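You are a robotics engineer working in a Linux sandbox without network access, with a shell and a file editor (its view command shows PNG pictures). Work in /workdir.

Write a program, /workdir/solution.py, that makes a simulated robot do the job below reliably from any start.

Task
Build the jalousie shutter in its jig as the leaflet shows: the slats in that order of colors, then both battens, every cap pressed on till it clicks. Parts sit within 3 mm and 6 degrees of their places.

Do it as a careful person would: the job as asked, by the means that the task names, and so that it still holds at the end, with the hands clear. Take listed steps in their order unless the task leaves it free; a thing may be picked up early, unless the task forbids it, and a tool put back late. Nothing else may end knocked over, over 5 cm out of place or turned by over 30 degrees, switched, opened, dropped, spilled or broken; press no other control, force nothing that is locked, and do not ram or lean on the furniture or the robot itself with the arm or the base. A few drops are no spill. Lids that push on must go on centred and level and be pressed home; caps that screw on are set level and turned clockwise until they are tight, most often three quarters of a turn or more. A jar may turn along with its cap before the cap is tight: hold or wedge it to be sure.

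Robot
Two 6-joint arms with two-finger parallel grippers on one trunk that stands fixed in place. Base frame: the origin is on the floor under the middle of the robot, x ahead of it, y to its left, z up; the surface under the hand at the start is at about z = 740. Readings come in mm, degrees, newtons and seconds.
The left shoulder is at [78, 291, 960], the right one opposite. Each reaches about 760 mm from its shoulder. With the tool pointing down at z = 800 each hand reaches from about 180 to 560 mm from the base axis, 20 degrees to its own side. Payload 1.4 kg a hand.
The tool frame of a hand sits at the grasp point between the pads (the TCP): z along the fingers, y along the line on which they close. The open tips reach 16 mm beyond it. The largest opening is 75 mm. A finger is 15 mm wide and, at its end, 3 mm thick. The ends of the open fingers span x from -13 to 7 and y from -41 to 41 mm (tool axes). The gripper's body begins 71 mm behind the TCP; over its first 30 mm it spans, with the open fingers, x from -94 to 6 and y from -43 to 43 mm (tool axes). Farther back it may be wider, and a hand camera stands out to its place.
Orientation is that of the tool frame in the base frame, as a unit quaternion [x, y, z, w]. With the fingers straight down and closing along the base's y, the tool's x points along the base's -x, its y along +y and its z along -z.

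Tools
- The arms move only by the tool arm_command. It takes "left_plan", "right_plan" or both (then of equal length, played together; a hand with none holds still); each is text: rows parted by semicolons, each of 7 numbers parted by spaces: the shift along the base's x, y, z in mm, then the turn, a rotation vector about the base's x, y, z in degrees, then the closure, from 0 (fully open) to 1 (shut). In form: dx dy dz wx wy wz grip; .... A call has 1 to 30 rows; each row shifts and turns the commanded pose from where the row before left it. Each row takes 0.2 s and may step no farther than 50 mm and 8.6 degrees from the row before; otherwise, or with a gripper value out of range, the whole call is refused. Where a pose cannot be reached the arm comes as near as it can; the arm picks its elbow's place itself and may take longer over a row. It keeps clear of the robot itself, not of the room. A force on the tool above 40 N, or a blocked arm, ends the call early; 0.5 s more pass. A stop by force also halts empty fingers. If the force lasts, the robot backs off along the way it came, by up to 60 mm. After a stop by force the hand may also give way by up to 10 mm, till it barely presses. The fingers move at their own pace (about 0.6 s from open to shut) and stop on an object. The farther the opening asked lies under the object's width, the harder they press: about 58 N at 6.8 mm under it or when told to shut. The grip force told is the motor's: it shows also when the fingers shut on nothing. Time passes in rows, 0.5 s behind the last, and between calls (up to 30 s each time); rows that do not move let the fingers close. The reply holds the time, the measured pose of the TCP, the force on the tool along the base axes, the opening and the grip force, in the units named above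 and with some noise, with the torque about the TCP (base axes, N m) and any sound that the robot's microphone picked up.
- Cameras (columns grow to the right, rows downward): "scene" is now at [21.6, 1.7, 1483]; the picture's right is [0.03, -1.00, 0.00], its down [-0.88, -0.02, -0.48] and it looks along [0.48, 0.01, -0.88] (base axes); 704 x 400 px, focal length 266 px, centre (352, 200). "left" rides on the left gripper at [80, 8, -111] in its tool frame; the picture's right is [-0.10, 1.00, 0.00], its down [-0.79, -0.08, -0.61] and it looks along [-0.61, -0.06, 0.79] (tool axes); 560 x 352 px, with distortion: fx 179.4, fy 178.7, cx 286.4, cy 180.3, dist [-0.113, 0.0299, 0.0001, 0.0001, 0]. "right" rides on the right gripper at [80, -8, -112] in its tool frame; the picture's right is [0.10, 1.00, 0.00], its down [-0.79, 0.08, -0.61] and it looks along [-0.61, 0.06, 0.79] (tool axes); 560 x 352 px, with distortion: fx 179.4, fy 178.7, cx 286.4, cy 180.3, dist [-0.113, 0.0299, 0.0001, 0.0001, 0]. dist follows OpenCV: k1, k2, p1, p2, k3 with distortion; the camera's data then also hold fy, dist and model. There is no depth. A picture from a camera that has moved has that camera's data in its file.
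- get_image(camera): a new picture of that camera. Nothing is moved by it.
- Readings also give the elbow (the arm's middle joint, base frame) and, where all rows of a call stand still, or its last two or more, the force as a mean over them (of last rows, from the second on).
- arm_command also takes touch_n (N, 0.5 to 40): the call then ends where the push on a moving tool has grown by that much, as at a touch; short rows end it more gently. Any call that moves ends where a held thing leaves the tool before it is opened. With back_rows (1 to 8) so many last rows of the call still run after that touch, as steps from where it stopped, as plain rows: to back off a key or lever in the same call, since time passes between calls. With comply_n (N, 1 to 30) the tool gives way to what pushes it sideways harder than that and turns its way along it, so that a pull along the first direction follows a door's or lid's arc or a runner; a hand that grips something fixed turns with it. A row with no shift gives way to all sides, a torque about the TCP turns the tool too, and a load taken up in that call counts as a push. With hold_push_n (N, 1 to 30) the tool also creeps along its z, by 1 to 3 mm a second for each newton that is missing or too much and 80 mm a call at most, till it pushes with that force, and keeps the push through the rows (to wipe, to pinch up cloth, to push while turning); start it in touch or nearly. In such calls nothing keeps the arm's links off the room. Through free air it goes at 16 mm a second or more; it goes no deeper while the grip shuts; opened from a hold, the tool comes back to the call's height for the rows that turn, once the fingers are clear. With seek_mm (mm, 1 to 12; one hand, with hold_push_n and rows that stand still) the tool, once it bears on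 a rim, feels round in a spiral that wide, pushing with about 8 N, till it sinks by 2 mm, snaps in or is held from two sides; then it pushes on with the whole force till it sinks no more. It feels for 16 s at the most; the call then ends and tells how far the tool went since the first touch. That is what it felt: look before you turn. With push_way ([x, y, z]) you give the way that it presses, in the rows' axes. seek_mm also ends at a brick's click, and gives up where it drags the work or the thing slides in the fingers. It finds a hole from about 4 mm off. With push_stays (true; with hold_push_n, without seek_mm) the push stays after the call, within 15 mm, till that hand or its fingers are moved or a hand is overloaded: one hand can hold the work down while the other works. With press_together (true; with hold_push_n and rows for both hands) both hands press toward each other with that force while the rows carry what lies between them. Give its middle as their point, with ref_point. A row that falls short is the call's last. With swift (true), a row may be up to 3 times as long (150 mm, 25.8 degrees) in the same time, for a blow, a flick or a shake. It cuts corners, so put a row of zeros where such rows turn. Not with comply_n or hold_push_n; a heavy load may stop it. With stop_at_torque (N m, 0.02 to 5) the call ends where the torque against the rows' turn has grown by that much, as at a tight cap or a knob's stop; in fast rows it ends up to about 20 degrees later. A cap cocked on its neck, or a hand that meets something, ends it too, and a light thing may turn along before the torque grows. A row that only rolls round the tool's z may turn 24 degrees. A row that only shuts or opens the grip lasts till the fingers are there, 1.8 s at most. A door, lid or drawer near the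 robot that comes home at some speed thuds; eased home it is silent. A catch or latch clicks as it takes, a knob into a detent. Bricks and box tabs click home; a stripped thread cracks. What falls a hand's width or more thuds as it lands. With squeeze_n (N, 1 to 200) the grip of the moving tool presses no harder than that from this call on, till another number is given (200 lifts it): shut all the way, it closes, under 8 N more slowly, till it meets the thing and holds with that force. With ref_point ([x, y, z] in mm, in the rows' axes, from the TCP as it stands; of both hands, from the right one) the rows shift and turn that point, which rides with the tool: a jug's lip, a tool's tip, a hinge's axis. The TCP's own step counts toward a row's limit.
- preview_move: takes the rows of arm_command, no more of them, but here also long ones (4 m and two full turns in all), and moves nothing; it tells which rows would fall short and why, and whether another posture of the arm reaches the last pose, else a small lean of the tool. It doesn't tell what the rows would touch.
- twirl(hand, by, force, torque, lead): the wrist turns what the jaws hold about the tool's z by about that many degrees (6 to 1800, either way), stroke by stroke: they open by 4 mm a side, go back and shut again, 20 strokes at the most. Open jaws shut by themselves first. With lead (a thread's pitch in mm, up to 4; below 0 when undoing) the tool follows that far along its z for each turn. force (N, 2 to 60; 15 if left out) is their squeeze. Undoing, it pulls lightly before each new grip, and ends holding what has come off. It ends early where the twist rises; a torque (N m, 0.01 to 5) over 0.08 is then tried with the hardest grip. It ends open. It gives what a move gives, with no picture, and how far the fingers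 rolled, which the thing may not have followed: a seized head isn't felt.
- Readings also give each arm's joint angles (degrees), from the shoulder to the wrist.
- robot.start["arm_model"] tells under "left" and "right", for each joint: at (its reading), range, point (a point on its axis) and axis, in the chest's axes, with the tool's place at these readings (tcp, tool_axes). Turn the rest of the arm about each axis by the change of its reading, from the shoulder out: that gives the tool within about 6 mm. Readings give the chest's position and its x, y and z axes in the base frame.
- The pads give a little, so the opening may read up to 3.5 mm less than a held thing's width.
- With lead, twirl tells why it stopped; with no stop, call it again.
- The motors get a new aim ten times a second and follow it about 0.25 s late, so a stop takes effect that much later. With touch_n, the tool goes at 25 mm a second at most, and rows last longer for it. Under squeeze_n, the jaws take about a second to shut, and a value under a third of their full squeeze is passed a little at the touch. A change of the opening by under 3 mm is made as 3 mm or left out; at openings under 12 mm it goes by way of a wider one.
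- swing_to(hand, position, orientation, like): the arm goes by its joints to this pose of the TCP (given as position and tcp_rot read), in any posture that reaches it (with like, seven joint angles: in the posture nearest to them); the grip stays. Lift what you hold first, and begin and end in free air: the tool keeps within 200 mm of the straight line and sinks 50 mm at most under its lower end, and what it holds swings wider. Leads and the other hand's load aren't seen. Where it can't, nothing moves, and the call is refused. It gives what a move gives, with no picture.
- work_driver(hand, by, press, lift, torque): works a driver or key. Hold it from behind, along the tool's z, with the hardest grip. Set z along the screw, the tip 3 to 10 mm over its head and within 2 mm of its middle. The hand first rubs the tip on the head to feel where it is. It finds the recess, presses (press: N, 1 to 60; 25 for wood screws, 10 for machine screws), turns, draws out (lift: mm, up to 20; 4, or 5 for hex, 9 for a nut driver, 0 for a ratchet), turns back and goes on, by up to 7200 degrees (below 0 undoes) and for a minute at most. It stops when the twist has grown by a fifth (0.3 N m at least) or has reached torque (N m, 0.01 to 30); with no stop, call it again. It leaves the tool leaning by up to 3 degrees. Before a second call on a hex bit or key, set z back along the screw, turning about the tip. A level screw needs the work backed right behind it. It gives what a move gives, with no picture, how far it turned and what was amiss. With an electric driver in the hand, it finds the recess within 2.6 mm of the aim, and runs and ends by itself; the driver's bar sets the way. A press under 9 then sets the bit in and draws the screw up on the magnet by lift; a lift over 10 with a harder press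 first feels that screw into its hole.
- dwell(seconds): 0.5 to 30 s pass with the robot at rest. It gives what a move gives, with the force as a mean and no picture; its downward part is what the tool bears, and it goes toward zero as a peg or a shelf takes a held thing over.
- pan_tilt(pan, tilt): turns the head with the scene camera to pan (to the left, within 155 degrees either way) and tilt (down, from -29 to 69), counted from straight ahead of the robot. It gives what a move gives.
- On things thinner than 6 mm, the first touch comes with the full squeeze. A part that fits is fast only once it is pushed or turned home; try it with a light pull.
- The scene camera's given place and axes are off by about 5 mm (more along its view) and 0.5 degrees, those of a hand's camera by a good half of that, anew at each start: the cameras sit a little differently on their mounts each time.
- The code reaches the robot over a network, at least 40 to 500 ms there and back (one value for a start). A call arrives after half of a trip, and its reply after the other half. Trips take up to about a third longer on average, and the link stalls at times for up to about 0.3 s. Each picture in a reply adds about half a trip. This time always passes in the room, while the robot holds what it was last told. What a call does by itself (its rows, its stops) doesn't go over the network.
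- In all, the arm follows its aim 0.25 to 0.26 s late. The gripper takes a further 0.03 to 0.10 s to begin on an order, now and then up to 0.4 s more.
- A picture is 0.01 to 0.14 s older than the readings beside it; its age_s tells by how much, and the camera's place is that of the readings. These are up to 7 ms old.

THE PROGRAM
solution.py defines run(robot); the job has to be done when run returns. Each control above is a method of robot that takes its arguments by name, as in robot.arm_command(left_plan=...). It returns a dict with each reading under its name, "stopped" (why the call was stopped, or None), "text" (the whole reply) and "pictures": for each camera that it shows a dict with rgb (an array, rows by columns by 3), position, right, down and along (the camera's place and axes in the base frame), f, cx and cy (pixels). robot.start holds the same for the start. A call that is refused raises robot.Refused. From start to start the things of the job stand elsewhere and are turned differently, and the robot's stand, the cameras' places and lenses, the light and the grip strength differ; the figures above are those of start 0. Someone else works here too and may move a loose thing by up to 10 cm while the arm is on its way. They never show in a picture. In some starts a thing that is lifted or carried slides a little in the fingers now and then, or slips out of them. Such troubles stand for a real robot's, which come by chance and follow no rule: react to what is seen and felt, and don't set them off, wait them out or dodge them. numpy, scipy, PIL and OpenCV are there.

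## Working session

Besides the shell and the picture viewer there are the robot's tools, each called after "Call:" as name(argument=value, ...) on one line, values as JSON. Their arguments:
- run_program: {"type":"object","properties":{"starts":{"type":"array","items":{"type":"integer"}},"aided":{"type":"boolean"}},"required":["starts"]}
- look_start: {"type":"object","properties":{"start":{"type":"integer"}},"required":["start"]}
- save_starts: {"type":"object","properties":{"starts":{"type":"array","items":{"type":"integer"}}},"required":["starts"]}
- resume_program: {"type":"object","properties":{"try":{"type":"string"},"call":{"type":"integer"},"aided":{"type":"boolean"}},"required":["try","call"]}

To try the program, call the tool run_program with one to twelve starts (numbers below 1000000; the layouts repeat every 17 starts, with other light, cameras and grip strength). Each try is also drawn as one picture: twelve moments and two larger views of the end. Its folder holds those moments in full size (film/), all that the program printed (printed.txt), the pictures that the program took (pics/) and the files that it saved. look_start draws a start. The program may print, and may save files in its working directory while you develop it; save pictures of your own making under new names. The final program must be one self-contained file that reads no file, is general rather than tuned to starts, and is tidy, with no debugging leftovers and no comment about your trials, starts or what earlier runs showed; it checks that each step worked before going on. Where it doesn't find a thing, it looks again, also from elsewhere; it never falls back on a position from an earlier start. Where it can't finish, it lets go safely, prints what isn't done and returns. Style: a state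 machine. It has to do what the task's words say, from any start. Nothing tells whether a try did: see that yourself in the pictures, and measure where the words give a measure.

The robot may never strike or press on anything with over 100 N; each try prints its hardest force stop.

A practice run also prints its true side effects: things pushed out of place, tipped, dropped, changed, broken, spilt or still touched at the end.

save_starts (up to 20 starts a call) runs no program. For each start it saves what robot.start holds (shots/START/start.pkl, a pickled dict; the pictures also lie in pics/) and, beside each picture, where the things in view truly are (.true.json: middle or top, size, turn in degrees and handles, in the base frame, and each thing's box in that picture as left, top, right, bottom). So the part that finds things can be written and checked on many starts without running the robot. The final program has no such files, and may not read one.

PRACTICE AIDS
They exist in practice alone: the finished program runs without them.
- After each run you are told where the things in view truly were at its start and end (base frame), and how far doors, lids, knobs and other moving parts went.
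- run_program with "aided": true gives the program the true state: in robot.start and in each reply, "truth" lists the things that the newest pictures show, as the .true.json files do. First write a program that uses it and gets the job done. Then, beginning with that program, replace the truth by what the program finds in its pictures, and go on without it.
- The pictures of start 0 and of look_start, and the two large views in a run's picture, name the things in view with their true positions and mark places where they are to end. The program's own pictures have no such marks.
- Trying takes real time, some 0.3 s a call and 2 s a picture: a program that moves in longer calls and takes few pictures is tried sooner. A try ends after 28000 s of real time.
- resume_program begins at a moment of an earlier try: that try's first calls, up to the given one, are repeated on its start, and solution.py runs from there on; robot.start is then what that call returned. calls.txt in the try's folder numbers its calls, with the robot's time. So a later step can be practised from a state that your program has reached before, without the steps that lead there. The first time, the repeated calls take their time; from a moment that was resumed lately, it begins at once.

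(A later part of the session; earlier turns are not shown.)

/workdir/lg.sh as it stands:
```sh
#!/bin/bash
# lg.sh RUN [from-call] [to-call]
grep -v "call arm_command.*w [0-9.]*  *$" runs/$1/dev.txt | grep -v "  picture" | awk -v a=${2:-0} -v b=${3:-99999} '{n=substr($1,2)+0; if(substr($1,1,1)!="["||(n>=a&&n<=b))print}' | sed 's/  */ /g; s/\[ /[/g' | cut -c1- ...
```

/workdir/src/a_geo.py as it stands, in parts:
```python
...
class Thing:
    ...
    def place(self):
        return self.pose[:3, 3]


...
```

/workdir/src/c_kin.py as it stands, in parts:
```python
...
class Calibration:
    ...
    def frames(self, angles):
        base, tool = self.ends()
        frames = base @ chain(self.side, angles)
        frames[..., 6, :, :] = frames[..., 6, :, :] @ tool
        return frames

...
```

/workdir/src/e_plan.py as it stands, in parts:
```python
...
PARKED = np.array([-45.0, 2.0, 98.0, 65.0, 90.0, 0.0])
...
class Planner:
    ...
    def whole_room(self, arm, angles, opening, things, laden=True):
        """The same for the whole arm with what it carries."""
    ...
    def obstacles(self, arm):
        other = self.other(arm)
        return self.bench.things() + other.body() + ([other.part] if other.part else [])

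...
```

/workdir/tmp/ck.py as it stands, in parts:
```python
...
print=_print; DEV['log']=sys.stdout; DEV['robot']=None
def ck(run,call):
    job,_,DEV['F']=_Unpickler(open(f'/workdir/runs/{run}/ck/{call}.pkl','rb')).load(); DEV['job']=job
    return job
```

```bash
cd /workdir && sed -n 1,300p src/f_job.py
```

```text
# ---------------------------------------------------------------- looking, travelling and gripping

HEAD_TURNS = ((0.0, 52.0), (-25.0, 60.0), (25.0, 60.0))
PRESSES = (10.0, 17.0, 24.0, 31.0)


class Crew:
    """The head and the two arms at work on the bench."""

    def __init__(self, robot):
        self.link, self.chance = Link(robot), np.random.default_rng(1)
        self.arms = [Arm(self.link, 'left'), Arm(self.link, 'right')]
        self.bench, self.planner, self.oriented = None, None, {}

    def other(self, arm):
        return self.arms[arm is self.arms[0]]

    def things(self):
        return self.bench.things() + [arm.part for arm in self.arms if arm.part]

    def overview(self, pan, tilt):
        if norm(np.array(self.link.readings['head pan, tilt']) - (pan, tilt)) > 1:
            self.link.call('pan_tilt', pan=pan, tilt=tilt)
        picture = self.link.picture('scene')
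        return View(Lens(picture), camera_pose(picture), self.arms[0].body() + self.arms[1].body(), picture['rgb'])

    def view(self, arm, rgb):
        pose = arm.calibration.camera(arm.joints, arm.sense)
        return View(arm.lens, pose, arm.body()[:3] + self.other(arm).body(), rgb)

    def orient(self, arm, rgb):
        """Corrects an arm's calibration by what its camera shows of the frame; tells whether it could."""
        view, things = self.view(arm, rgb), self.things()
        pairs, doubt = [(view, self.bench.frame), (view, self.bench.pins)], arm.calibration.doubt(arm.joints, arm.sense)
        if sum(len(Edges(view, thing, things).points) for _, thing in pairs) < 25:
            return False
        lost = blur(view, pairs, things, doubt) > 5
        if lost:
            turn_to_frame(view, self.bench.frame, things, 8)
            doubt = doubt / 4
        fit = best_fit(view, pairs, things, doubt, 0.8, 30 if lost else 4)
        if fit.count < 20 or fit.share < (0.72 if lost else 0.45):
            return False
        arm.learn(fit)
        return True

    def look(self, arm):
        rgb = arm.snap()
        if arm.order is not self.oriented.get(arm) and self.orient(arm, rgb):
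            self.oriented[arm] = arm.order
        return self.view(arm, rgb)

    def go(self, arm, goals, wanted=15):
        """Takes an arm to the first of these angles that it can get to."""
        for goal in goals:
            route = self.planner.route(arm, goal, wanted)
            if route is not None:
                return arm.sweep_through(route)
        raise Trouble(f'the {arm.name} arm finds no free way')

    def go_to(self, arm, pose):
        angles, slack = arm.calibration.solve(pose)
        if slack < 0:
            raise Trouble(f'the {arm.name} arm cannot reach its pose')
        self.go(arm, [angles])

    def park(self, arm):
        if norm(arm.aim - PARKED) > 15:
            self.go(arm, [PARKED])
        arm.opening = arm.opening if arm.part else FULL_OPENING

    def park_both(self):
        with contextlib.suppress(Trouble):
            self.park(self.arms[0])
        for arm in reversed(self.arms):
            self.park(arm)

    def calibrate(self, arm):
        """Looks at the frame from several sides, to find how the camera sits and how the joints err."""
        arm.calibration = Calibration(arm.side)
        arm.restart()
        middle, shots = self.bench.frame.place() + (0, 0, 30), []
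        spots = self.planner.viewpoints(arm, middle, (220, 400), 47, self.planner.obstacles(arm), 150)
        while len(spots) and len(shots) < 7:
            seen = np.array([shot[0] for shot in shots] or [spots.mean(0)])
            novelty = norm((spots[:, None] - seen) * (2, 1.5, 1, 1, 1, 0.6)).min(1)
            index = novelty.argmax() if shots else novelty.argmin()
            route, spots = self.planner.route(arm, spots[index], 40), np.delete(spots, index, 0)
            if route is not None:
                arm.sweep_through(route)
                rgb = arm.snap()
                shots.append((arm.joints, arm.sense, rgb))
        self.go(arm, [PARKED], 40)
        parked = arm.snap(), arm.joints, arm.sense
        arm.calibration.find_mount(arm.lens, [shot[2] for shot in shots] + [parked[0]])
        for _ in range(2):
            missed = []
            for arm.joints, arm.sense, rgb in shots:
                arm.calibration.travel(np.full(6, 90.0))
                if not self.orient(arm, rgb):
                    missed.append((arm.joints, arm.sense, rgb))
            shots = missed
        arm.calibration.travel(np.full(6, 90.0))
        arm.joints, arm.sense = parked[1:]
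        arm.aim = arm.turning_point = arm.angles()
        if len(shots) > 2:
            raise Trouble(f'the {arm.name} camera does not find the frame')

    def locate(self, part, views, covariance, tries=12):
        """Fits a part to these views; tells whether they show it, and leaves it as it was if not."""
        start = part.pose
        fit = best_fit(part, [(view, part) for view in views], self.things(), covariance, 0.8, tries)
        if fit.count >= 8 and fit.share >= 0.55:
            return True
        part.pose = start
        return False

    def spot(self, part, view, reach):
        """Finds a resting part again within some reach of where it was; its holder moves with it."""
        start = part.pose
        sweep(view, part, self.things(), reach, reach / 8, (0,) if isinstance(part, Cap) else np.arange(-4, 4.1, 2))
        if not self.locate(part, [view], spread(part, (2, 2, 0.7, 0.3, 0.3, 1.2))):
            part.pose = start
            return False
        if isinstance(part, Slat) and part.stands():
            for thing in self.bench.holders + self.bench.loose:
                if isinstance(thing, Holder) or (isinstance(thing, Slat) and thing.stands() and thing is not part):
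                    thing.pose = part.pose @ inverse(start) @ thing.pose
        return True

    def close_on(self, arm, part, grip, way):
        """Brings a hand that stands off along a way onto a part, and shuts it."""
        arm.settle(part.pose @ grip.poses[0], way)
        width = arm.set_jaws(0.0)
        if not -4.5 < width - grip.widths[0] < 2.5:
            arm.set_jaws(grip.widths[0] + GAPE)
            raise Trouble(f'the grip missed the part and shut to {width:.0f} mm')
        arm.part, arm.grip, arm.width = part, grip.poses[0], grip.widths[0]

    @staticmethod
    def let_go(arm, length=WITHDRAWAL):
        """Opens a hand a little and draws it straight back."""
        arm.part, arm.haven = None, None
        arm.set_jaws(arm.width + LET_GO)
        arm.width = 0.0
        arm.line(arm.tool() @ shift(z=-length), 6)

    @staticmethod
    def draw_back(arm):
        """Takes a hand back to where its close work began, with its part if it still holds one."""
        if not arm.holds():
            arm.part, arm.width = None, 0.0
            if arm.opening == 0:
                arm.set_jaws(arm.reading('grip_width') + LET_GO)
        haven, arm.haven = arm.haven, None
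        if haven is not None and gap(arm.tool(), haven)[0] > 5:
            arm.line(haven, 5)

    def bear_down(self, arm, way, forces):
        """Pushes harder step by step until something clicks; an overload ends it, too."""
        with contextlib.suppress(Trouble):
            for force in forces:
                if not self.link.clicked:
                    arm.follow([arm.aim], push=force * way)
            arm.follow([arm.aim])

    def measure(self, arm, cameras, size):
        """Finds with these arms' cameras how a part, which may have slid by about `size`, sits in the fingers."""
        views, part, pad = [self.look(each) for each in cameras], arm.part, arm.tool() @ shift(*PAD)
        for slide, tries in ((size, 12), (6.0, 25), (12.0, 40)):
            covariance = spread(part, (slide, 0.6, slide, 1.2, 1.5 * slide, 1.2), pad)
            if arm not in cameras:
                covariance += spread(part, (size,) * 3 + (0.5,) * 3)
            if self.locate(part, views, covariance, tries):
                arm.grip = inverse(part.pose) @ arm.tool()
                return
        raise Trouble('the part is not seen in the hand')

    def outlooks(self):
        """Yields views of the bench from elsewhere: with the head turned, then from the hands."""
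        for pan, tilt in HEAD_TURNS[1:]:
            view = self.overview(pan, tilt)
            self.bench.steady(view)
            yield view
        for arm in self.arms:
            for x, y in grid((700, 550, 350), (100, 400)):
                spot = np.array([x, -arm.side * y, TABLE])
                angles = self.planner.viewpoints(arm, spot, (250, 380), 30, self.planner.obstacles(arm), 40)
                eyes = (arm.calibration.frames(angles)[:, 6] @ arm.calibration.mount)[:, :3, 3]
                self.go(arm, np.vstack([angles[np.argsort(norm((eyes - spot)[:, :2]))], PARKED]))
                yield self.look(arm)
            self.park(arm)


# ---------------------------------------------------------------- the job

class Job:
    """The state machine: each state is a method that returns the next state.

    find_bench > calibrate > read_leaflet, and then for each berth:
    survey > choose > pick > carry > present > align > insert or press > check.
    carry may lead through rake, hand_over or set_down, and check through inspect and push_home.
    A step that fails leads to recover, and too many failures at one berth to give_up.
    """
    SETBACKS, ROUNDS = 15, 25

    def __init__(self, robot):
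        self.crew = Crew(robot)
        self.calibrated, self.votes, self.todo, self.stranded = [], 0.0, None, []
        self.part = self.arm = self.grip = self.berth = self.target = self.release = self.aimed = None
        self.stroke = self.swap = None
        self.setbacks = self.rounds = self.entries = 0
        self.state = self.find_bench

    def run(self):
        while self.state:
            self.step()

    def step(self):
        try:
            self.state = self.state()
        except (Trouble, ValueError) as trouble:
            self.state = self.setback(trouble, self.recover)

    def setback(self, what, remedy):
        print(f'{self.state.__name__}: {what}')
        self.setbacks += 1
        return remedy if self.setbacks <= self.SETBACKS else self.give_up

    def replan(self):
        crew = self.crew
        crew.planner = Planner(crew.arms, crew.bench, crew.chance, 0.15 * self.setbacks)

    def find_bench(self):
        crew = self.crew
        for arm in crew.arms:
            arm.sweep_through([PARKED])
        view = crew.overview(*HEAD_TURNS[self.setbacks % len(HEAD_TURNS)])
        crew.bench = Bench(view)
        crew.bench.take_stock(view)
        self.votes = crew.bench.read_order(view)
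        self.replan()
        return self.calibrate

    def calibrate(self):
        for arm in self.crew.arms:
            if arm not in self.calibrated:
                self.crew.calibrate(arm)
                self.calibrated.append(arm)
        return self.read_leaflet

    def read_leaflet(self):
        crew, bench, leaflet = self.crew, self.crew.bench, self.crew.bench.leaflet
        panel = carry(leaflet.pose, np.array([[0.0, -155.0, 65.0]]))[0]
        arm = crew.arms[(int(panel[Y] < 0) + self.setbacks) % 2]
        angles = crew.planner.viewpoints(arm, panel, (230, 380), 30, crew.planner.obstacles(arm), 60)
        eyes = (arm.calibration.frames(angles)[:, 6] @ arm.calibration.mount)[:, :3, 3]
        crew.go(arm, angles[np.argsort(norm(eyes - (panel - 230 * leaflet.pose[:3, X])))])
        view = crew.look(arm)
        best_fit(leaflet, [(view, leaflet)], crew.things(), spread(leaflet, (3, 3, 2, 0.3, 0.5, 0.7)), 0.7, 8)
        self.votes = self.votes + 2 * bench.read_order(view)
        order = [SLAT_COLOURS[index] for index in self.votes.argmax(1)]
        if sorted(order) != sorted(SLAT_COLOURS * 2):
            raise Trouble('the order of the colours is not clear')
        print('the leaflet shows, from the right:', ', '.join(order))
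        self.todo, self.setbacks = berths(bench.frame, order), 0
        return self.survey

    def survey(self):
        crew = self.crew
        crew.park_both()
        self.rounds += 1
        if not self.todo or self.rounds > self.ROUNDS:
            return self.give_up if self.todo else self.finish
        view = crew.overview(*HEAD_TURNS[0])
        crew.bench.steady(view)
        crew.bench.loose, self.berth, self.target = [], self.todo[0], None
        crew.bench.take_stock(view)
        return self.choose if self.stock(self.berth.colour) else self.search

    def stock(self, colour):
        """The loose parts of a colour, as many as are still needed."""
        needed = sum(berth.colour == colour for berth in self.todo)
        return [part for part in self.crew.bench.loose if part.colour == colour][:needed]

    def search(self):
        self.crew.bench.mirages = self.crew.bench.mirages[-1:] if self.setbacks % 2 else []
        for view in self.crew.outlooks():
            self.crew.bench.take_stock(view)
            if self.stock(self.berth.colour):
                return self.choose
        raise Trouble(f'no part for {self.berth.name} is in sight')

    def choose(self):
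        """Chooses a part and a grip. Caps that would be hard to get later are brought nearer before the battens go on."""
        self.replan()
        planner, parts = self.crew.planner, self.stock(self.berth.colour)
        self.stranded = [cap for cap in self.stock('brass') if self.berth.kind is Batten and planner.fetching(cap) > 3.5]
```

```bash
cd /workdir && sed -n 300,600p src/f_job.py; cat src/z_dev.py
```

```text
        self.stranded = [cap for cap in self.stock('brass') if self.berth.kind is Batten and planner.fetching(cap) > 3.5]
        errand = planner.errand(self.stranded, 3.0)
        choice = None if errand or not self.stranded else planner.rake_grip(parts, self.stranded)
        errand = errand or (None if choice else planner.errand(self.stranded, np.inf))
        if errand:
            self.berth, *choice = errand
        choice = choice or planner.first_grip(parts, self.berth)
        if choice is None:
            raise Trouble(f'no grip brings a part to {self.berth.name}')
        self.part, self.arm, self.grip = choice
        return self.pick

    def pick(self):
        crew, arm, part = self.crew, self.arm, self.part
        crew.park(crew.other(arm))
        arm.opening, crew.link.clicked, self.entries = FULL_OPENING, False, 0
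        crew.go_to(arm, shift(z=STAND_OFF + 10) @ part.pose @ self.best_turn().poses[0])
        view = crew.look(arm)
        if not crew.spot(part, view, 16):
            crew.bench.mirages.append(part.place())
            raise Trouble('the part is not where it was seen')
        for thing in crew.bench.loose:
            if thing is not part and not isinstance(thing, Slat) and norm(thing.place() - part.place()) < 220:
                crew.spot(thing, view, 10)
        grip = self.best_turn()
        arm.opening = min(grip.widths[0] + GAPE, FULL_OPENING)
        crew.go_to(arm, shift(z=STAND_OFF - 10) @ part.pose @ grip.poses[0])
        arm.settle(shift(z=18.0) @ part.pose @ grip.poses[0], UPRIGHT, 3.0)
        if not crew.spot(part, crew.look(arm), 4):
            raise Trouble('the part is no longer in its place')
        crew.close_on(arm, part, grip, UPRIGHT)
        crew.bench.loose.remove(part)
        arm.line(shift(z=STAND_OFF) @ arm.tool(), 6)
        arm.haven = None
        return self.carry

    def best_turn(self):
        """The chosen grip, turned by the part's symmetry that suits its place best."""
        costs = self.crew.planner.picking(self.arm, self.part, self.grip)[0]
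        if not np.isfinite(costs.min()):
            raise Trouble('the part cannot be gripped as planned')
        return self.grip.under(SYMMETRIES[type(self.part)])[costs.argmin()]

    def held(self):
        return Grips(self.arm.grip, self.arm.width, 0.0)

    def carry(self):
        """Decides how the held part goes on."""
        arm, planner = self.arm, self.crew.planner
        if self.berth is not self.todo[0]:
            return self.set_down
        for cap in self.stranded:
            strokes = list(planner.raking(arm, cap, self.part, self.held()))
            if strokes:
                self.stroke = (cap, *min(strokes, key=lambda stroke: stroke[0])[2:])
                return self.rake
        self.stranded = []
        direct = planner.placing(arm, self.berth, self.held()).min()
        if self.berth.kind is Cap:
            return self.present if np.isfinite(direct) and self.entries < 3 else self.relay
        self.swap = None if direct < 5 and self.entries != 4 else planner.hand_over(arm, self.berth, 1)
        if np.isfinite(direct) and (self.swap is None or (direct < self.swap[0] + 1 and self.entries != 4)):
            return self.present
        self.swap = self.swap or planner.hand_over(arm, self.berth, 2)
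        if self.swap is None:
            raise Trouble('the part cannot be passed on')
        return self.hand_over

    def rake(self):
        """Draws a cap nearer with the side of the held batten."""
        crew, arm, (cap, end, stroke) = self.crew, self.arm, self.stroke
        start, drawn = shift(*-stroke) @ end, shift(*stroke - RUN_UP * unit(stroke))
        crew.go_to(arm, shift(z=STAND_OFF) @ start @ arm.grip)
        crew.measure(arm, [arm], 2.0)
        arm.settle(start @ arm.grip, UPRIGHT, 4.0)
        arm.haven = None
        arm.line(end @ arm.grip, 4)
        arm.line(shift(*-12 * unit(stroke)) @ end @ arm.grip, 4)
        arm.line(shift(z=STAND_OFF) @ arm.tool(), 6)
        cap.pose = drawn @ cap.pose
        crew.spot(cap, crew.look(arm), 24)
        self.stranded.remove(cap)
        return self.carry

    def hand_over(self):
        crew, giver, taker, part = self.crew, self.arm, self.crew.other(self.arm), self.part
        _, grip, meeting = self.swap
        crew.park(taker)
        crew.go_to(giver, meeting @ giver.grip)
        crew.go_to(taker, part.pose @ grip.poses[0] @ shift(z=-STAND_OFF - 15))
        for back, size in ((STAND_OFF + 15, 2.0), (24, 0.7)):
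            tool = part.pose @ grip.poses[0]
            taker.settle(tool @ shift(z=-back), tool[:3, Z], 3.0)
            crew.measure(giver, [taker], size)
            taker.opening = grip.widths[0] + GAPE
        crew.close_on(taker, part, grip, tool[:3, Z])
        self.arm, taker.haven, self.entries = taker, None, 0
        crew.let_go(giver, STAND_OFF + 15)
        crew.park(giver)
        return self.carry

    def relay(self):
        """Chooses a spot on the table from which the held cap can be taken anew."""
        planner = self.crew.planner
        costs = {spot: cost + planner.placing(self.arm, spot, self.held()).min()
                 for spot, cost in planner.relays(self.berth)}
        if not np.isfinite(min(costs.values(), default=np.inf)):
            raise Trouble('the cap cannot be put down')
        self.berth = min(costs, key=costs.get)
        return self.set_down

    def set_down(self):
        crew, arm = self.crew, self.arm
        crew.park(crew.other(arm))
        costs = crew.planner.placing(arm, self.berth, self.held())[0, :, 0]
        pose = self.berth.home @ SYMMETRIES[Cap][costs.argmin()]
        crew.go_to(arm, shift(z=25.0) @ pose @ arm.grip)
        arm.settle(shift(z=8.0) @ pose @ arm.grip, UPRIGHT, 2.0)
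        arm.line(shift(z=-2.0) @ pose @ arm.grip, 2)
        crew.bench.loose.append(arm.part)
        crew.let_go(arm)
        return self.survey

    def present(self):
        """Holds the part before its berth, and brings the other hand's camera to watch."""
        crew, arm, berth, watcher = self.crew, self.arm, self.berth, self.crew.other(self.arm)
        costs = crew.planner.placing(arm, berth, self.held())[0]
        symmetry, release = np.unravel_index(costs.argmin(), costs.shape)
        self.target, self.release = berth.home @ SYMMETRIES[berth.kind][symmetry], berth.releases[release]
        poses = np.array([berth.short_of(self.target, length) for length in (berth.entry + 3, berth.entry + 25, self.release)])
        crew.park(watcher)
        crew.go_to(arm, poses[1] @ arm.grip)
        crew.go(watcher, crew.planner.watching(arm, poses))
        crew.measure(arm, [watcher, arm], 2.5)
        return self.align

    def align(self):
        """Lines the part up just before its berth; after a blocked entry it aims a little to one side."""
        crew, arm, berth = self.crew, self.arm, self.berth
        aside = berth.home[:3, :3] @ turn(Z, 137.5 * self.entries)[:3, Y] * 0.8 * np.sqrt(self.entries)
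        poised = shift(*aside) @ berth.short_of(self.target, berth.entry + 3)
        arm.settle(poised @ arm.grip, berth.way, 0.9)
        for _ in range(3):
            crew.measure(arm, [crew.other(arm), arm], 1.0)
            miss = berth.aside(self.part.pose, poised)
            if miss > 0.7 or abs(berth.behind(self.part.pose, poised)) > 2.5:
                arm.settle(poised @ arm.grip, berth.way, 0.5)
            if miss < 1.2:
                break
        self.entries += 1
        self.aimed = shift(*aside) @ self.target
        return self.press if berth.kind is Cap else self.insert

    def insert(self):
        crew, arm, berth = self.crew, self.arm, self.berth
        for length in berth.stops:
            arm.line(berth.short_of(self.aimed, length) @ arm.grip, 1.5)
            if arm.lag(berth.way) > 6.5:
                raise Trouble(f'{berth.name} does not go in')
        crew.measure(arm, [crew.other(arm), arm], 1.5)
        if berth.behind(self.part.pose, self.target) > 0.82 * berth.entry:
            raise Trouble(f'{berth.name} has not gone in at both ends')
        arm.line(berth.short_of(self.target, self.release) @ arm.grip, 3)
        crew.let_go(arm)
        return self.check

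    def press(self):
        crew, arm, berth = self.crew, self.arm, self.berth
        arm.line(self.aimed @ arm.grip, 1.0)
        if arm.lag(berth.way) > 5.5 and not crew.link.clicked:
            raise Trouble(f'{berth.name} does not go over its pin')
        crew.bear_down(arm, berth.way, PRESSES)
        if not crew.link.clicked or berth.behind(self.part.pose, self.target) > 6:
            crew.link.clicked = False
            raise Trouble(f'{berth.name} does not click')
        self.accept()
        crew.let_go(arm)
        return self.survey

    def accept(self):
        """Counts the part as fitted."""
        self.part.pose, self.target, self.setbacks, self.rounds = self.target, None, 0, 0
        self.crew.bench.fitted.append(self.part)
        self.todo.pop(0)

    def find_in_berth(self, views):
        """Finds the part on its way into its berth; tells whether it is there."""
        part, berth, fits = self.part, self.berth, []
        pairs = [(view, part) for view in views]
        for share in (0.0, 0.15, 0.4, 0.7):
            part.pose = berth.short_of(self.target, share * berth.entry)
            covariance = spread(part, (1, 1, 2.5, 1, 1.5, 1), part.pose)
            fits.append(best_fit(part, pairs, self.crew.things(), covariance, 0.75, 4))
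            if fits[-1].share > 0.75:
                break
        fit = max(fits, key=lambda fit: fit.count * fit.share)
        part.pose = fit.pose
        return fit.count > 12 and fit.share > 0.45 and berth.aside(part.pose, self.target) < 5

    def is_home(self):
        if self.berth.kind is Cap:
            return self.crew.link.clicked
        return self.berth.behind(self.part.pose, self.target) < 2.5

    def check(self):
        if not (self.find_in_berth([self.crew.look(arm) for arm in self.crew.arms]) and self.is_home()):
            return self.inspect
        self.accept()
        return self.survey

    def inspect(self):
        """Looks at the berth again, from each side, with the hands out of the way."""
        crew, views, known = self.crew, [], np.zeros((6, 6))
        crew.park_both()
        self.part.pose = self.target
        for arm in crew.arms:
            crew.go(arm, crew.planner.lookouts(arm, self.part, known, [], crew.other(arm).body()))
            views.append(crew.look(arm))
            known = crew.planner.insight(arm, arm.aim, FULL_OPENING, self.part, [])
            crew.park(arm)
        if not self.find_in_berth(views):
            self.target = None
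            raise Trouble(f'{self.berth.name} is not in its place')
        if not self.is_home():
            return self.setback(f'{self.berth.name} is not home', self.push_home)
        self.accept()
        return self.survey

    def push_home(self):
        """Pushes, with shut fingers, the end of the part that is farthest from home."""
        crew, berth, part = self.crew, self.berth, self.part
        ends = grid((0.0,) if berth.kind is Cap else (-0.5, 0.0, 0.5), (0,), (1,)) * berth.kind.SOLID.extent
        ends = carry(inverse(self.target) @ berth.home, ends)
        points, homes = carry(part.pose, ends), carry(self.target, ends)
        lags = (homes - points) @ berth.way
        end = lags.argmax() if np.ptp(lags) > 1.5 else len(ends) // 2
        self.arm, tool = crew.planner.poking(part, homes[end], berth.way, lags[end] + 20)
        self.arm.opening = 0.0
        crew.go_to(self.arm, berth.short_of(tool, lags[end] + 20))
        crew.look(self.arm)
        self.arm.settle(berth.short_of(tool, lags[end] + 4), berth.way)
        self.arm.line(tool, 1.5)
        crew.bear_down(self.arm, berth.way, PRESSES if berth.kind is Cap else PRESSES[:1])
        self.arm.line(self.arm.haven, 5)
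        return self.inspect

    def recover(self):
        crew = self.crew
        for arm in sorted(crew.arms, key=Arm.holds):
            crew.draw_back(arm)
        if crew.bench is None:
            return self.find_bench
        self.replan()
        if self.todo is None:
            return self.calibrate
        if self.arm and self.arm.part:
            return self.carry
        return self.survey if self.target is None else self.inspect

    def give_up(self):
        crew = self.crew
        for arm in crew.arms:
            with contextlib.suppress(Trouble, ValueError):
                crew.draw_back(arm)
                if arm.part:
                    tool = crew.planner.resting(arm)
                    crew.go_to(arm, shift(z=STAND_OFF) @ tool)
                    arm.line(tool, 3)
                    crew.let_go(arm)
                if crew.planner:
                    crew.park(arm)
        print('not done:', ', '.join(berth.name for berth in self.todo) if self.todo else 'the shutter')

    @staticmethod
    def finish():
        print('the shutter is built')


def run(robot):
    Job(robot).run()


# ================================================================ DEV ONLY
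import pickle, time, os, sys, traceback
np.set_printoptions(suppress=True, linewidth=220, precision=2)
DEV = dict(calls=0, log=None, n=0, job=None, t0=time.time(), truth={}, t=0.0)
def dlog(*a):
    if DEV['log'] is None: DEV['log'] = open('dev.txt', 'w')
    print('[%d %.0fs/%.0fs]' % (DEV['calls'], DEV['t'], time.time() - DEV['t0']), *a, file=DEV['log'], flush=True)
def _overlay(view, edge_list, text, k=2):
    im = cv2.resize(np.clip(view.rgb, 0, 255).astype(np.uint8)[..., ::-1], None, fx=k, fy=k, interpolation=cv2.INTER_CUBIC)
    im = np.ascontiguousarray(im)
    for e in edge_list:
        for p, o, t in zip(e.pixels, e.offsets, e.trust):
            c = tuple(int(round(v * 16)) for v in (p + .5) * k - .5)
            cv2.circle(im, c, 20, (0, 255, 0) if t > 0.25 and abs(o) < 0.8 else (255, 0, 255), -1, cv2.LINE_AA, 4)
    if im.shape[1] != 704 * k: im = np.ascontiguousarray(im[::-1, ::-1])
    cv2.putText(im, text, (4, 18), 0, .6, (0, 255, 255), 1)
    return im
_best_fit = best_fit
def best_fit(mover, pairs, things, covariance, enough, tries):
    start = mover.pose
    fit = _best_fit(mover, pairs, things, covariance, enough, tries)
    DEV['n'] += 1
    kind = type(pairs[0][1]).__name__
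    d = difference(start, fit.pose)
    each = [(int(((np.abs(e.offsets) < .8) & (e.trust > .25)).sum()), len(e.points)) for e in fit.edges]
    text = 'f%03d %s n=%d share=%.2f' % (DEV['n'], kind, fit.count, fit.share)
    dlog('   ', text, each, 'moved', d, 'sd', np.sqrt(np.diag(fit.covariance)))
    os.makedirs('ov', exist_ok=True)
    saved = [(v, v.rgb, v.hue, v.saturation, v.shades) for v in dict.fromkeys(v for v, _ in pairs)]
    for v, *_ in saved: v.rgb, v.hue, v.saturation, v.shades = None, None, None, {}
    with open('ov/f%03d.pkl' % DEV['n'], 'wb') as f: _Pickler(f).dump((mover, start, pairs, things, covariance, DEV.get('last_truth')))
    for v, *rest in saved: v.rgb, v.hue, v.saturation, v.shades = rest
    views = list(dict.fromkeys(v for v, _ in pairs))
    cv2.imwrite('ov/f%03d.jpg' % DEV['n'], np.vstack([_overlay(v, [e for e in fit.edges if e.view is v], text) for v in views]), [1, 88])
    return fit
_call, _picture = Link.call, Link.picture
def _note_truth(r):
    for t in r.get('truth') or []:
        DEV['truth'].setdefault(t['name'], {})[tuple(t['centre'])] = (DEV['calls'], t)
def call(self, control, **kw):
    DEV['calls'] += 1
    try: r = _call(self, control, **kw)
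    except Trouble as e:
        dlog('REFUSED', control, kw, e); raise
    DEV['t'] = r['t']
    known = ('t:', 'left_', 'right_', 'chest', 'head', 'left joints', 'right joints')
    extra = [l for l in r['text'].split('\n') if not l.startswith(known)]
    side = 'left' if 'left_plan' in kw or kw.get('hand') == 'left' else 'right'
    rows = kw.get(side + '_plan', '').count(';') + 1
    dlog('      call', control, side, rows, {k: v for k, v in kw.items() if 'plan' not in k and k not in ('position', 'orientation', 'hand')} or '', 'F', r[side + '_force'], 'w', r[side + '_grip_width'], r['stopped'] or '', extra or '')
    return r
def picture(self, camera):
    DEV['calls'] += 1
    r = self.ask('get_image', camera=camera)
    DEV['last_truth'] = r.get('truth')
    dlog('      picture', camera)
    DEV.setdefault('pics', {})[r['pictures'][camera]['rgb'][::16, ::16].tobytes()] = (DEV['calls'], camera)
    return r['pictures'][camera]
Link.call, Link.picture = call, picture
_view_init = View.__init__
def view_init(self, lens, pose, parts, rgb=None):
    _view_init(self, lens, pose, parts, rgb)
    if rgb is not None: self.source = DEV.get('pics', {}).get(rgb[::16, ::16].tobytes())
View.__init__ = view_init
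_send = Arm.send
def send(self, orders, **k):
    before = self.joints
    r = _send(self, orders, **k)
    with open('moves.pkl', 'ab') as f:
        pickle.dump(dict(call=DEV['calls'], name=self.name, state=DEV['job'].state.__name__, orders=solve_joints(self.side, np.array(orders))[0], before=before, joints=self.joints, sense=self.sense, held=self.part is not None, read=self.reading('joint angles'), force=self.reading('force')), f)
    return r
Arm.send = send
_settle = Arm.settle
def settle(self, pose, *a, **k):
    r = _settle(self, pose, *a, **k)
    dlog('    settled', self.name, difference(pose, self.tool()), 'q', self.joints.round())
    return r
Arm.settle = settle
_line = Arm.line
def line(self, pose, *a, **k):
    r = _line(self, pose, *a, **k)
    dlog('    line end', self.name, difference(pose, self.tool()))
    return r
Arm.line = line
_locate = Crew.locate
def locate(self, part, views, covariance, tries=12):
    r = _locate(self, part, views, covariance, tries)
    job = DEV['job']
    rel = part.place() - self.bench.frame.place()
    msg = ''
    T = DEV.get('last_truth') or []
    F = DEV.setdefault('F', None)
    for t in T:
        if t['name'] == 'shutter frame' and F is None: F = DEV['F'] = np.r_[t['centre'][:2], TABLE]
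    key = {Slat: 'slat', Batten: 'batten', Cap: 'cap'}[type(part)]
    c = [np.array(t['centre']) - F for t in T if t['name'].endswith(key)] if F is not None else []
    if c:
        rel = carry(inverse(self.bench.frame.pose), part.place()[None])[0]
        msg = 'truth err %s' % (rel - min(c, key=lambda p: norm(p - rel))).round(1)
    if job.target is not None and job.state.__name__ in ('present', 'insert', 'check', 'press', 'align', 'push_home'):
        msg += ' in berth axes %s' % difference(np.eye(4), inverse(job.berth.home) @ part.pose @ inverse(job.target) @ job.berth.home)
    dlog('    locate', r, rel.round(1), msg)
    return r
Crew.locate = locate
class _Pickler(pickle.Pickler):
    def persistent_id(self, obj):
        if obj is DEV['robot']: return ('robot',)
        if isinstance(obj, type) and globals().get(obj.__name__) is obj and obj.__module__ == Job.__module__: return ('class', obj.__name__)
class _Unpickler(pickle.Unpickler):
    def persistent_load(self, key):
        return DEV['robot'] if key[0] == 'robot' else globals()[key[1]]
_step = Job.step
def step(self):
    name = self.state.__name__
    os.makedirs('ck', exist_ok=True)
    try:
        with open('ck/%d.pkl' % DEV['calls'], 'wb') as f: _Pickler(f).dump((self, DEV['n'], DEV.get('F')))
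    except Exception as e: dlog('no checkpoint', e)
    dlog('STATE', name, getattr(self.berth, 'name', ''), getattr(self.arm, 'name', ''))
    if STOP and eval(STOP): self.state = None; return
    state = self.state
    def guarded():
        try: return state()
        except ValueError: dlog(traceback.format_exc()); raise
    guarded.__name__ = name; self.state = guarded
    _step(self)
    if name in ('check', 'inspect'): dlog('   verdict', self.state.__name__)
    if name == 'choose' and self.state == self.pick:
        P = self.grip.poses[0]
        dlog('   chose', self.arm.name, self.part.place().round(), 'pad', carry(P, PAD[None])[0].round(), 'z', P[:3, 2], 'cost', self.grip.costs)
    if name in ('survey', 'find_bench') and self.crew.bench:
        dlog('   stock', ' '.join('%s%s' % (p.colour[:2], carry(inverse(self.crew.bench.frame.pose), p.place()[None])[0].round().astype(int).tolist()) for p in self.crew.bench.loose))
    if name == 'calibrate':
        for arm in self.crew.arms: dlog('   calibration', arm.name, 'mount', difference(MOUNTS[arm.side], arm.calibration.mount), '\n', arm.calibration.state)
Job.step = step
_print = print
def print(*a, **k):
    _print(*a, **k)
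    if 'file' not in k: dlog('PRINT', *a)
def run(robot):
    DEV['robot'] = robot
    if RESUME:
        with open(RESUME, 'rb') as f: job, DEV['n'], DEV['F'] = _Unpickler(f).load()
        DEV['calls'] = int(os.path.basename(RESUME)[:-4])
        if PATCH: exec(PATCH)
    else: job = Job(robot)
    DEV['job'] = job
    try: job.run()
    except Exception:
        dlog(traceback.format_exc()); _print(traceback.format_exc()[-700:])
    _print('real %.0f s, robot %.0f s, calls %d' % (time.time() - DEV['t0'], DEV['t'], DEV['calls']))
```

```bash
cd /workdir && cat tmp/ck.py tmp/ed.py; ./lg.sh 015_start2 | grep -v " Frame n" | sed 's/ sd .*//' | tail -30 | cut -c1-220; ls runs/015_start2 runs/015_start2/ck
```

```text
import sys,os
os.environ.setdefault('OMP_NUM_THREADS','1')
from common import *
def load_all(run=None):
    src=''.join(open(f).read() for f in sorted(glob.glob('/workdir/src/[a-h]_*.py')))
    return src+"\nRESUME=STOP=PATCH=None\n"+open('/workdir/src/z_dev.py').read()
exec(load_all())
print=_print; DEV['log']=sys.stdout; DEV['robot']=None
def ck(run,call):
    job,_,DEV['F']=_Unpickler(open(f'/workdir/runs/{run}/ck/{call}.pkl','rb')).load(); DEV['job']=job
    return job
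def sub(f,a,b):
    f='/workdir/src/'+f; s=open(f).read(); assert s.count(a)==1,(f,s.count(a),a); open(f,'w').write(s.replace(a,b))
def between(f,a,b,new):
    f='/workdir/src/'+f; s=open(f).read(); assert s.count(a)==1,(f,s.count(a),a); i=s.index(a); j=s.index(b,i+1) if b else len(s); open(f,'w').write(s[:i]+new+s[j:])
[47 122s/100s] STATE recover 
[47 122s/100s] STATE survey 
[47 122s/100s] PRINT survey: the right arm finds no free way
[47 122s/100s] stock ye[-67, 210, 31] ye[-29, 406, 31] bl[-37, 367, 31] re[-44, 328, 31] re[-52, 288, 31] bl[-59, 249, 31] gr[127, -300, 5] gr[-5, -377, 5] br[69, -467, 7] br[-114, -218, 7] br[-134, -
[47 122s/100s] STATE recover 
[47 122s/100s] STATE survey 
[47 122s/100s] PRINT survey: the right arm finds no free way
[47 122s/100s] stock ye[-67, 210, 31] ye[-29, 406, 31] bl[-37, 367, 31] re[-44, 328, 31] re[-52, 288, 31] bl[-59, 249, 31] gr[127, -300, 5] gr[-5, -377, 5] br[69, -467, 7] br[-114, -218, 7] br[-134, -
[47 122s/100s] STATE recover 
[47 122s/100s] STATE survey 
[47 122s/100s] PRINT survey: the right arm finds no free way
[47 122s/100s] stock ye[-67, 210, 31] ye[-29, 406, 31] bl[-37, 367, 31] re[-44, 328, 31] re[-52, 288, 31] bl[-59, 249, 31] gr[127, -300, 5] gr[-5, -377, 5] br[69, -467, 7] br[-114, -218, 7] br[-134, -
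[47 122s/100s] STATE recover 
[47 122s/100s] STATE survey 
[47 122s/100s] PRINT survey: the right arm finds no free way
[47 122s/100s] stock ye[-67, 210, 31] ye[-29, 406, 31] bl[-37, 367, 31] re[-44, 328, 31] re[-52, 288, 31] bl[-59, 249, 31] gr[127, -300, 5] gr[-5, -377, 5] br[69, -467, 7] br[-114, -218, 7] br[-134, -
[47 122s/100s] STATE recover 
[47 122s/100s] STATE survey 
[47 122s/100s] PRINT survey: the right arm finds no free way
[47 122s/100s] stock ye[-67, 210, 31] ye[-29, 406, 31] bl[-37, 367, 31] re[-44, 328, 31] re[-52, 288, 31] bl[-59, 249, 31] gr[127, -300, 5] gr[-5, -377, 5] br[69, -467, 7] br[-114, -218, 7] br[-134, -
[47 122s/100s] STATE recover 
[47 122s/100s] STATE survey 
[47 122s/100s] PRINT survey: the right arm finds no free way
[47 122s/100s] stock ye[-67, 210, 31] ye[-29, 406, 31] bl[-37, 367, 31] re[-44, 328, 31] re[-52, 288, 31] bl[-59, 249, 31] gr[127, -300, 5] gr[-5, -377, 5] br[69, -467, 7] br[-114, -218, 7] br[-134, -
[47 122s/100s] STATE recover 
[47 122s/100s] STATE survey 
[47 122s/100s] PRINT survey: the right arm finds no free way
[47 122s/100s] stock ye[-67, 210, 31] ye[-29, 406, 31] bl[-37, 367, 31] re[-44, 328, 31] re[-52, 288, 31] bl[-59, 249, 31] gr[127, -300, 5] gr[-5, -377, 5] br[69, -467, 7] br[-114, -218, 7] br[-134, -
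[47 122s/100s] STATE give_up 
[47 122s/100s] PRINT not done: slat 1, slat 2, slat 3, slat 4, slat 5, slat 6, the far batten, the near batten, cap 1, cap 2, cap 3, cap 4
runs/015_start2:
calls.txt
ck
dev.txt
film
film.png
moves.pkl
ov
pics
printed.txt
solution.py

runs/015_start2/ck:
0.pkl
44.pkl
46.pkl
47.pkl
6.pkl
```

```bash
cd /workdir/tmp && cat > t30.py <<'E'
exec(open('ck.py').read())
def why_room(job,arm,q,opening=75):
    P=job.crew.planner; things=P.obstacles(arm)
    print('total',P.whole_room(arm,q[None],opening,things))
    for t in things:
        r=P.whole_room(arm,q[None],opening,[t])[0]
        if r<30: print('  ',type(t).__name__,t.colour,t.place().round(),r.round(1))
if __name__=='__main__':
    job=ck('015_start2',47)
    arm=job.crew.arms[1]; print(arm.aim); why_room(job,arm,PARKED); why_room(job,arm,arm.aim)
    print(job.crew.bench.frame.pose, arm.calibration.state)
    print(arm.calibration.frames(PARKED)[:,:3,3])
E
python3 t30.py; cd ..; ./lg.sh 015_start9 | grep -v " Frame n" | sed 's/ sd .*//' | grep -n "STATE\|PRINT" | head -30
```

```text
[15.92 53.12 69.56 -6.38 83.96 34.87]
total [-0.42]
   Frame white [539.  83. 740.] -0.4
   Pins brass [539.  83. 740.] -0.4
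   Jig None [539.  83. 740.] -0.4
   Leaflet white [703. 101. 753.] -0.4
   Thing None [539.  83. 740.] -0.4
   Holder None [475. 293. 771.] -0.4
   Holder None [515. 489. 771.] -0.4
   Holder None [507. 450. 771.] -0.4
   Holder None [499. 411. 771.] -0.4
   Holder None [491. 372. 771.] -0.4
   Holder None [483. 332. 771.] -0.4
   Slat yellow [475. 293. 771.] -0.4
   Slat yellow [515. 489. 771.] -0.4
   Slat blue [507. 450. 771.] -0.4
   Slat red [499. 411. 771.] -0.4
   Slat red [491. 372. 771.] -0.4
   Slat blue [483. 332. 771.] -0.4
   Batten green [ 663. -219.  744.] -0.4
   Batten green [ 529. -294.  744.] -0.4
   Cap brass [ 603. -385.  747.] -0.4
   Cap brass [ 422. -134.  747.] -0.4
   Cap brass [ 402. -199.  747.] -0.4
   Cap brass [344. -76. 747.] -0.4
   Thing None [245. 537. 997.] -0.4
   Thing None [298. 484. 997.] -0.4
   Thing None [271. 510. 997.] -0.4
   Thing None [271. 510. 997.] -0.4
   Thing None [ 64. 326. 958.] -0.4
   Thing None [  68.  332. 1222.] -0.4
   Thing None [ 257.  498. 1240.] -0.4
total [50.]
[[  1.     0.01  -0.   539.1 ]
 [ -0.01   1.    -0.    82.75]
 [  0.     0.     1.   740.  ]
 [  0.     0.     0.     1.  ]] [[ 0.42  2.51  4.24 -0.35 -0.89 -0.26]
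 [-0.16  0.38  0.13  1.41  0.8   3.48]
 [ 0.    0.03 -0.01  0.31  0.3  -0.01]
 [ 0.16  0.07  0.03  0.08  0.08  0.05]
 [ 0.13  0.66  0.04 -0.37 -0.18  0.51]
 [ 0.    0.    0.    0.   -0.    0.  ]]
[[  55.67 -293.88  958.44]
 [  69.75 -308.09  958.74]
 [  72.14 -313.   1222.69]
 [ 249.01 -491.68 1243.08]
 [ 263.59 -505.73 1171.9 ]
 [ 263.59 -505.73 1171.9 ]
 [ 267.03 -506.63  999.84]]
1:[0 0s/0s] STATE find_bench 
6:[6 10s/11s] STATE calibrate 
24:[42 105s/85s] STATE read_leaflet 
26:[44 113s/93s] PRINT the leaflet shows, from the right: red, blue, yellow, red, yellow, blue
27:[44 113s/93s] STATE survey 
29:[46 120s/100s] STATE choose slat 1 
31:[46 120s/101s] STATE pick slat 1 left
39:[54 138s/116s] STATE carry slat 1 left
40:[54 138s/116s] STATE hand_over slat 1 left
51:[64 166s/144s] PRINT hand_over: the left arm finds no free way
52:[64 166s/144s] STATE recover slat 1 right
53:[64 166s/144s] STATE carry slat 1 right
54:[64 166s/144s] STATE present slat 1 right
55:[64 166s/144s] PRINT present: the left arm finds no free way
56:[64 166s/144s] STATE recover slat 1 right
57:[64 166s/144s] STATE carry slat 1 right
58:[64 166s/144s] STATE present slat 1 right
59:[64 166s/144s] PRINT present: the left arm finds no free way
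60:[64 166s/144s] STATE recover slat 1 right
61:[64 166s/144s] STATE carry slat 1 right
62:[64 166s/144s] STATE present slat 1 right
63:[64 166s/144s] PRINT present: the left arm finds no free way
64:[64 166s/144s] STATE recover slat 1 right
65:[64 166s/144s] STATE carry slat 1 right
66:[64 166s/144s] STATE present slat 1 right
67:[64 166s/144s] PRINT present: the left arm finds no free way
68:[64 166s/144s] STATE recover slat 1 right
69:[64 166s/144s] STATE carry slat 1 right
70:[64 166s/144s] STATE present slat 1 right
71:[64 166s/144s] PRINT present: the left arm finds no free way
```

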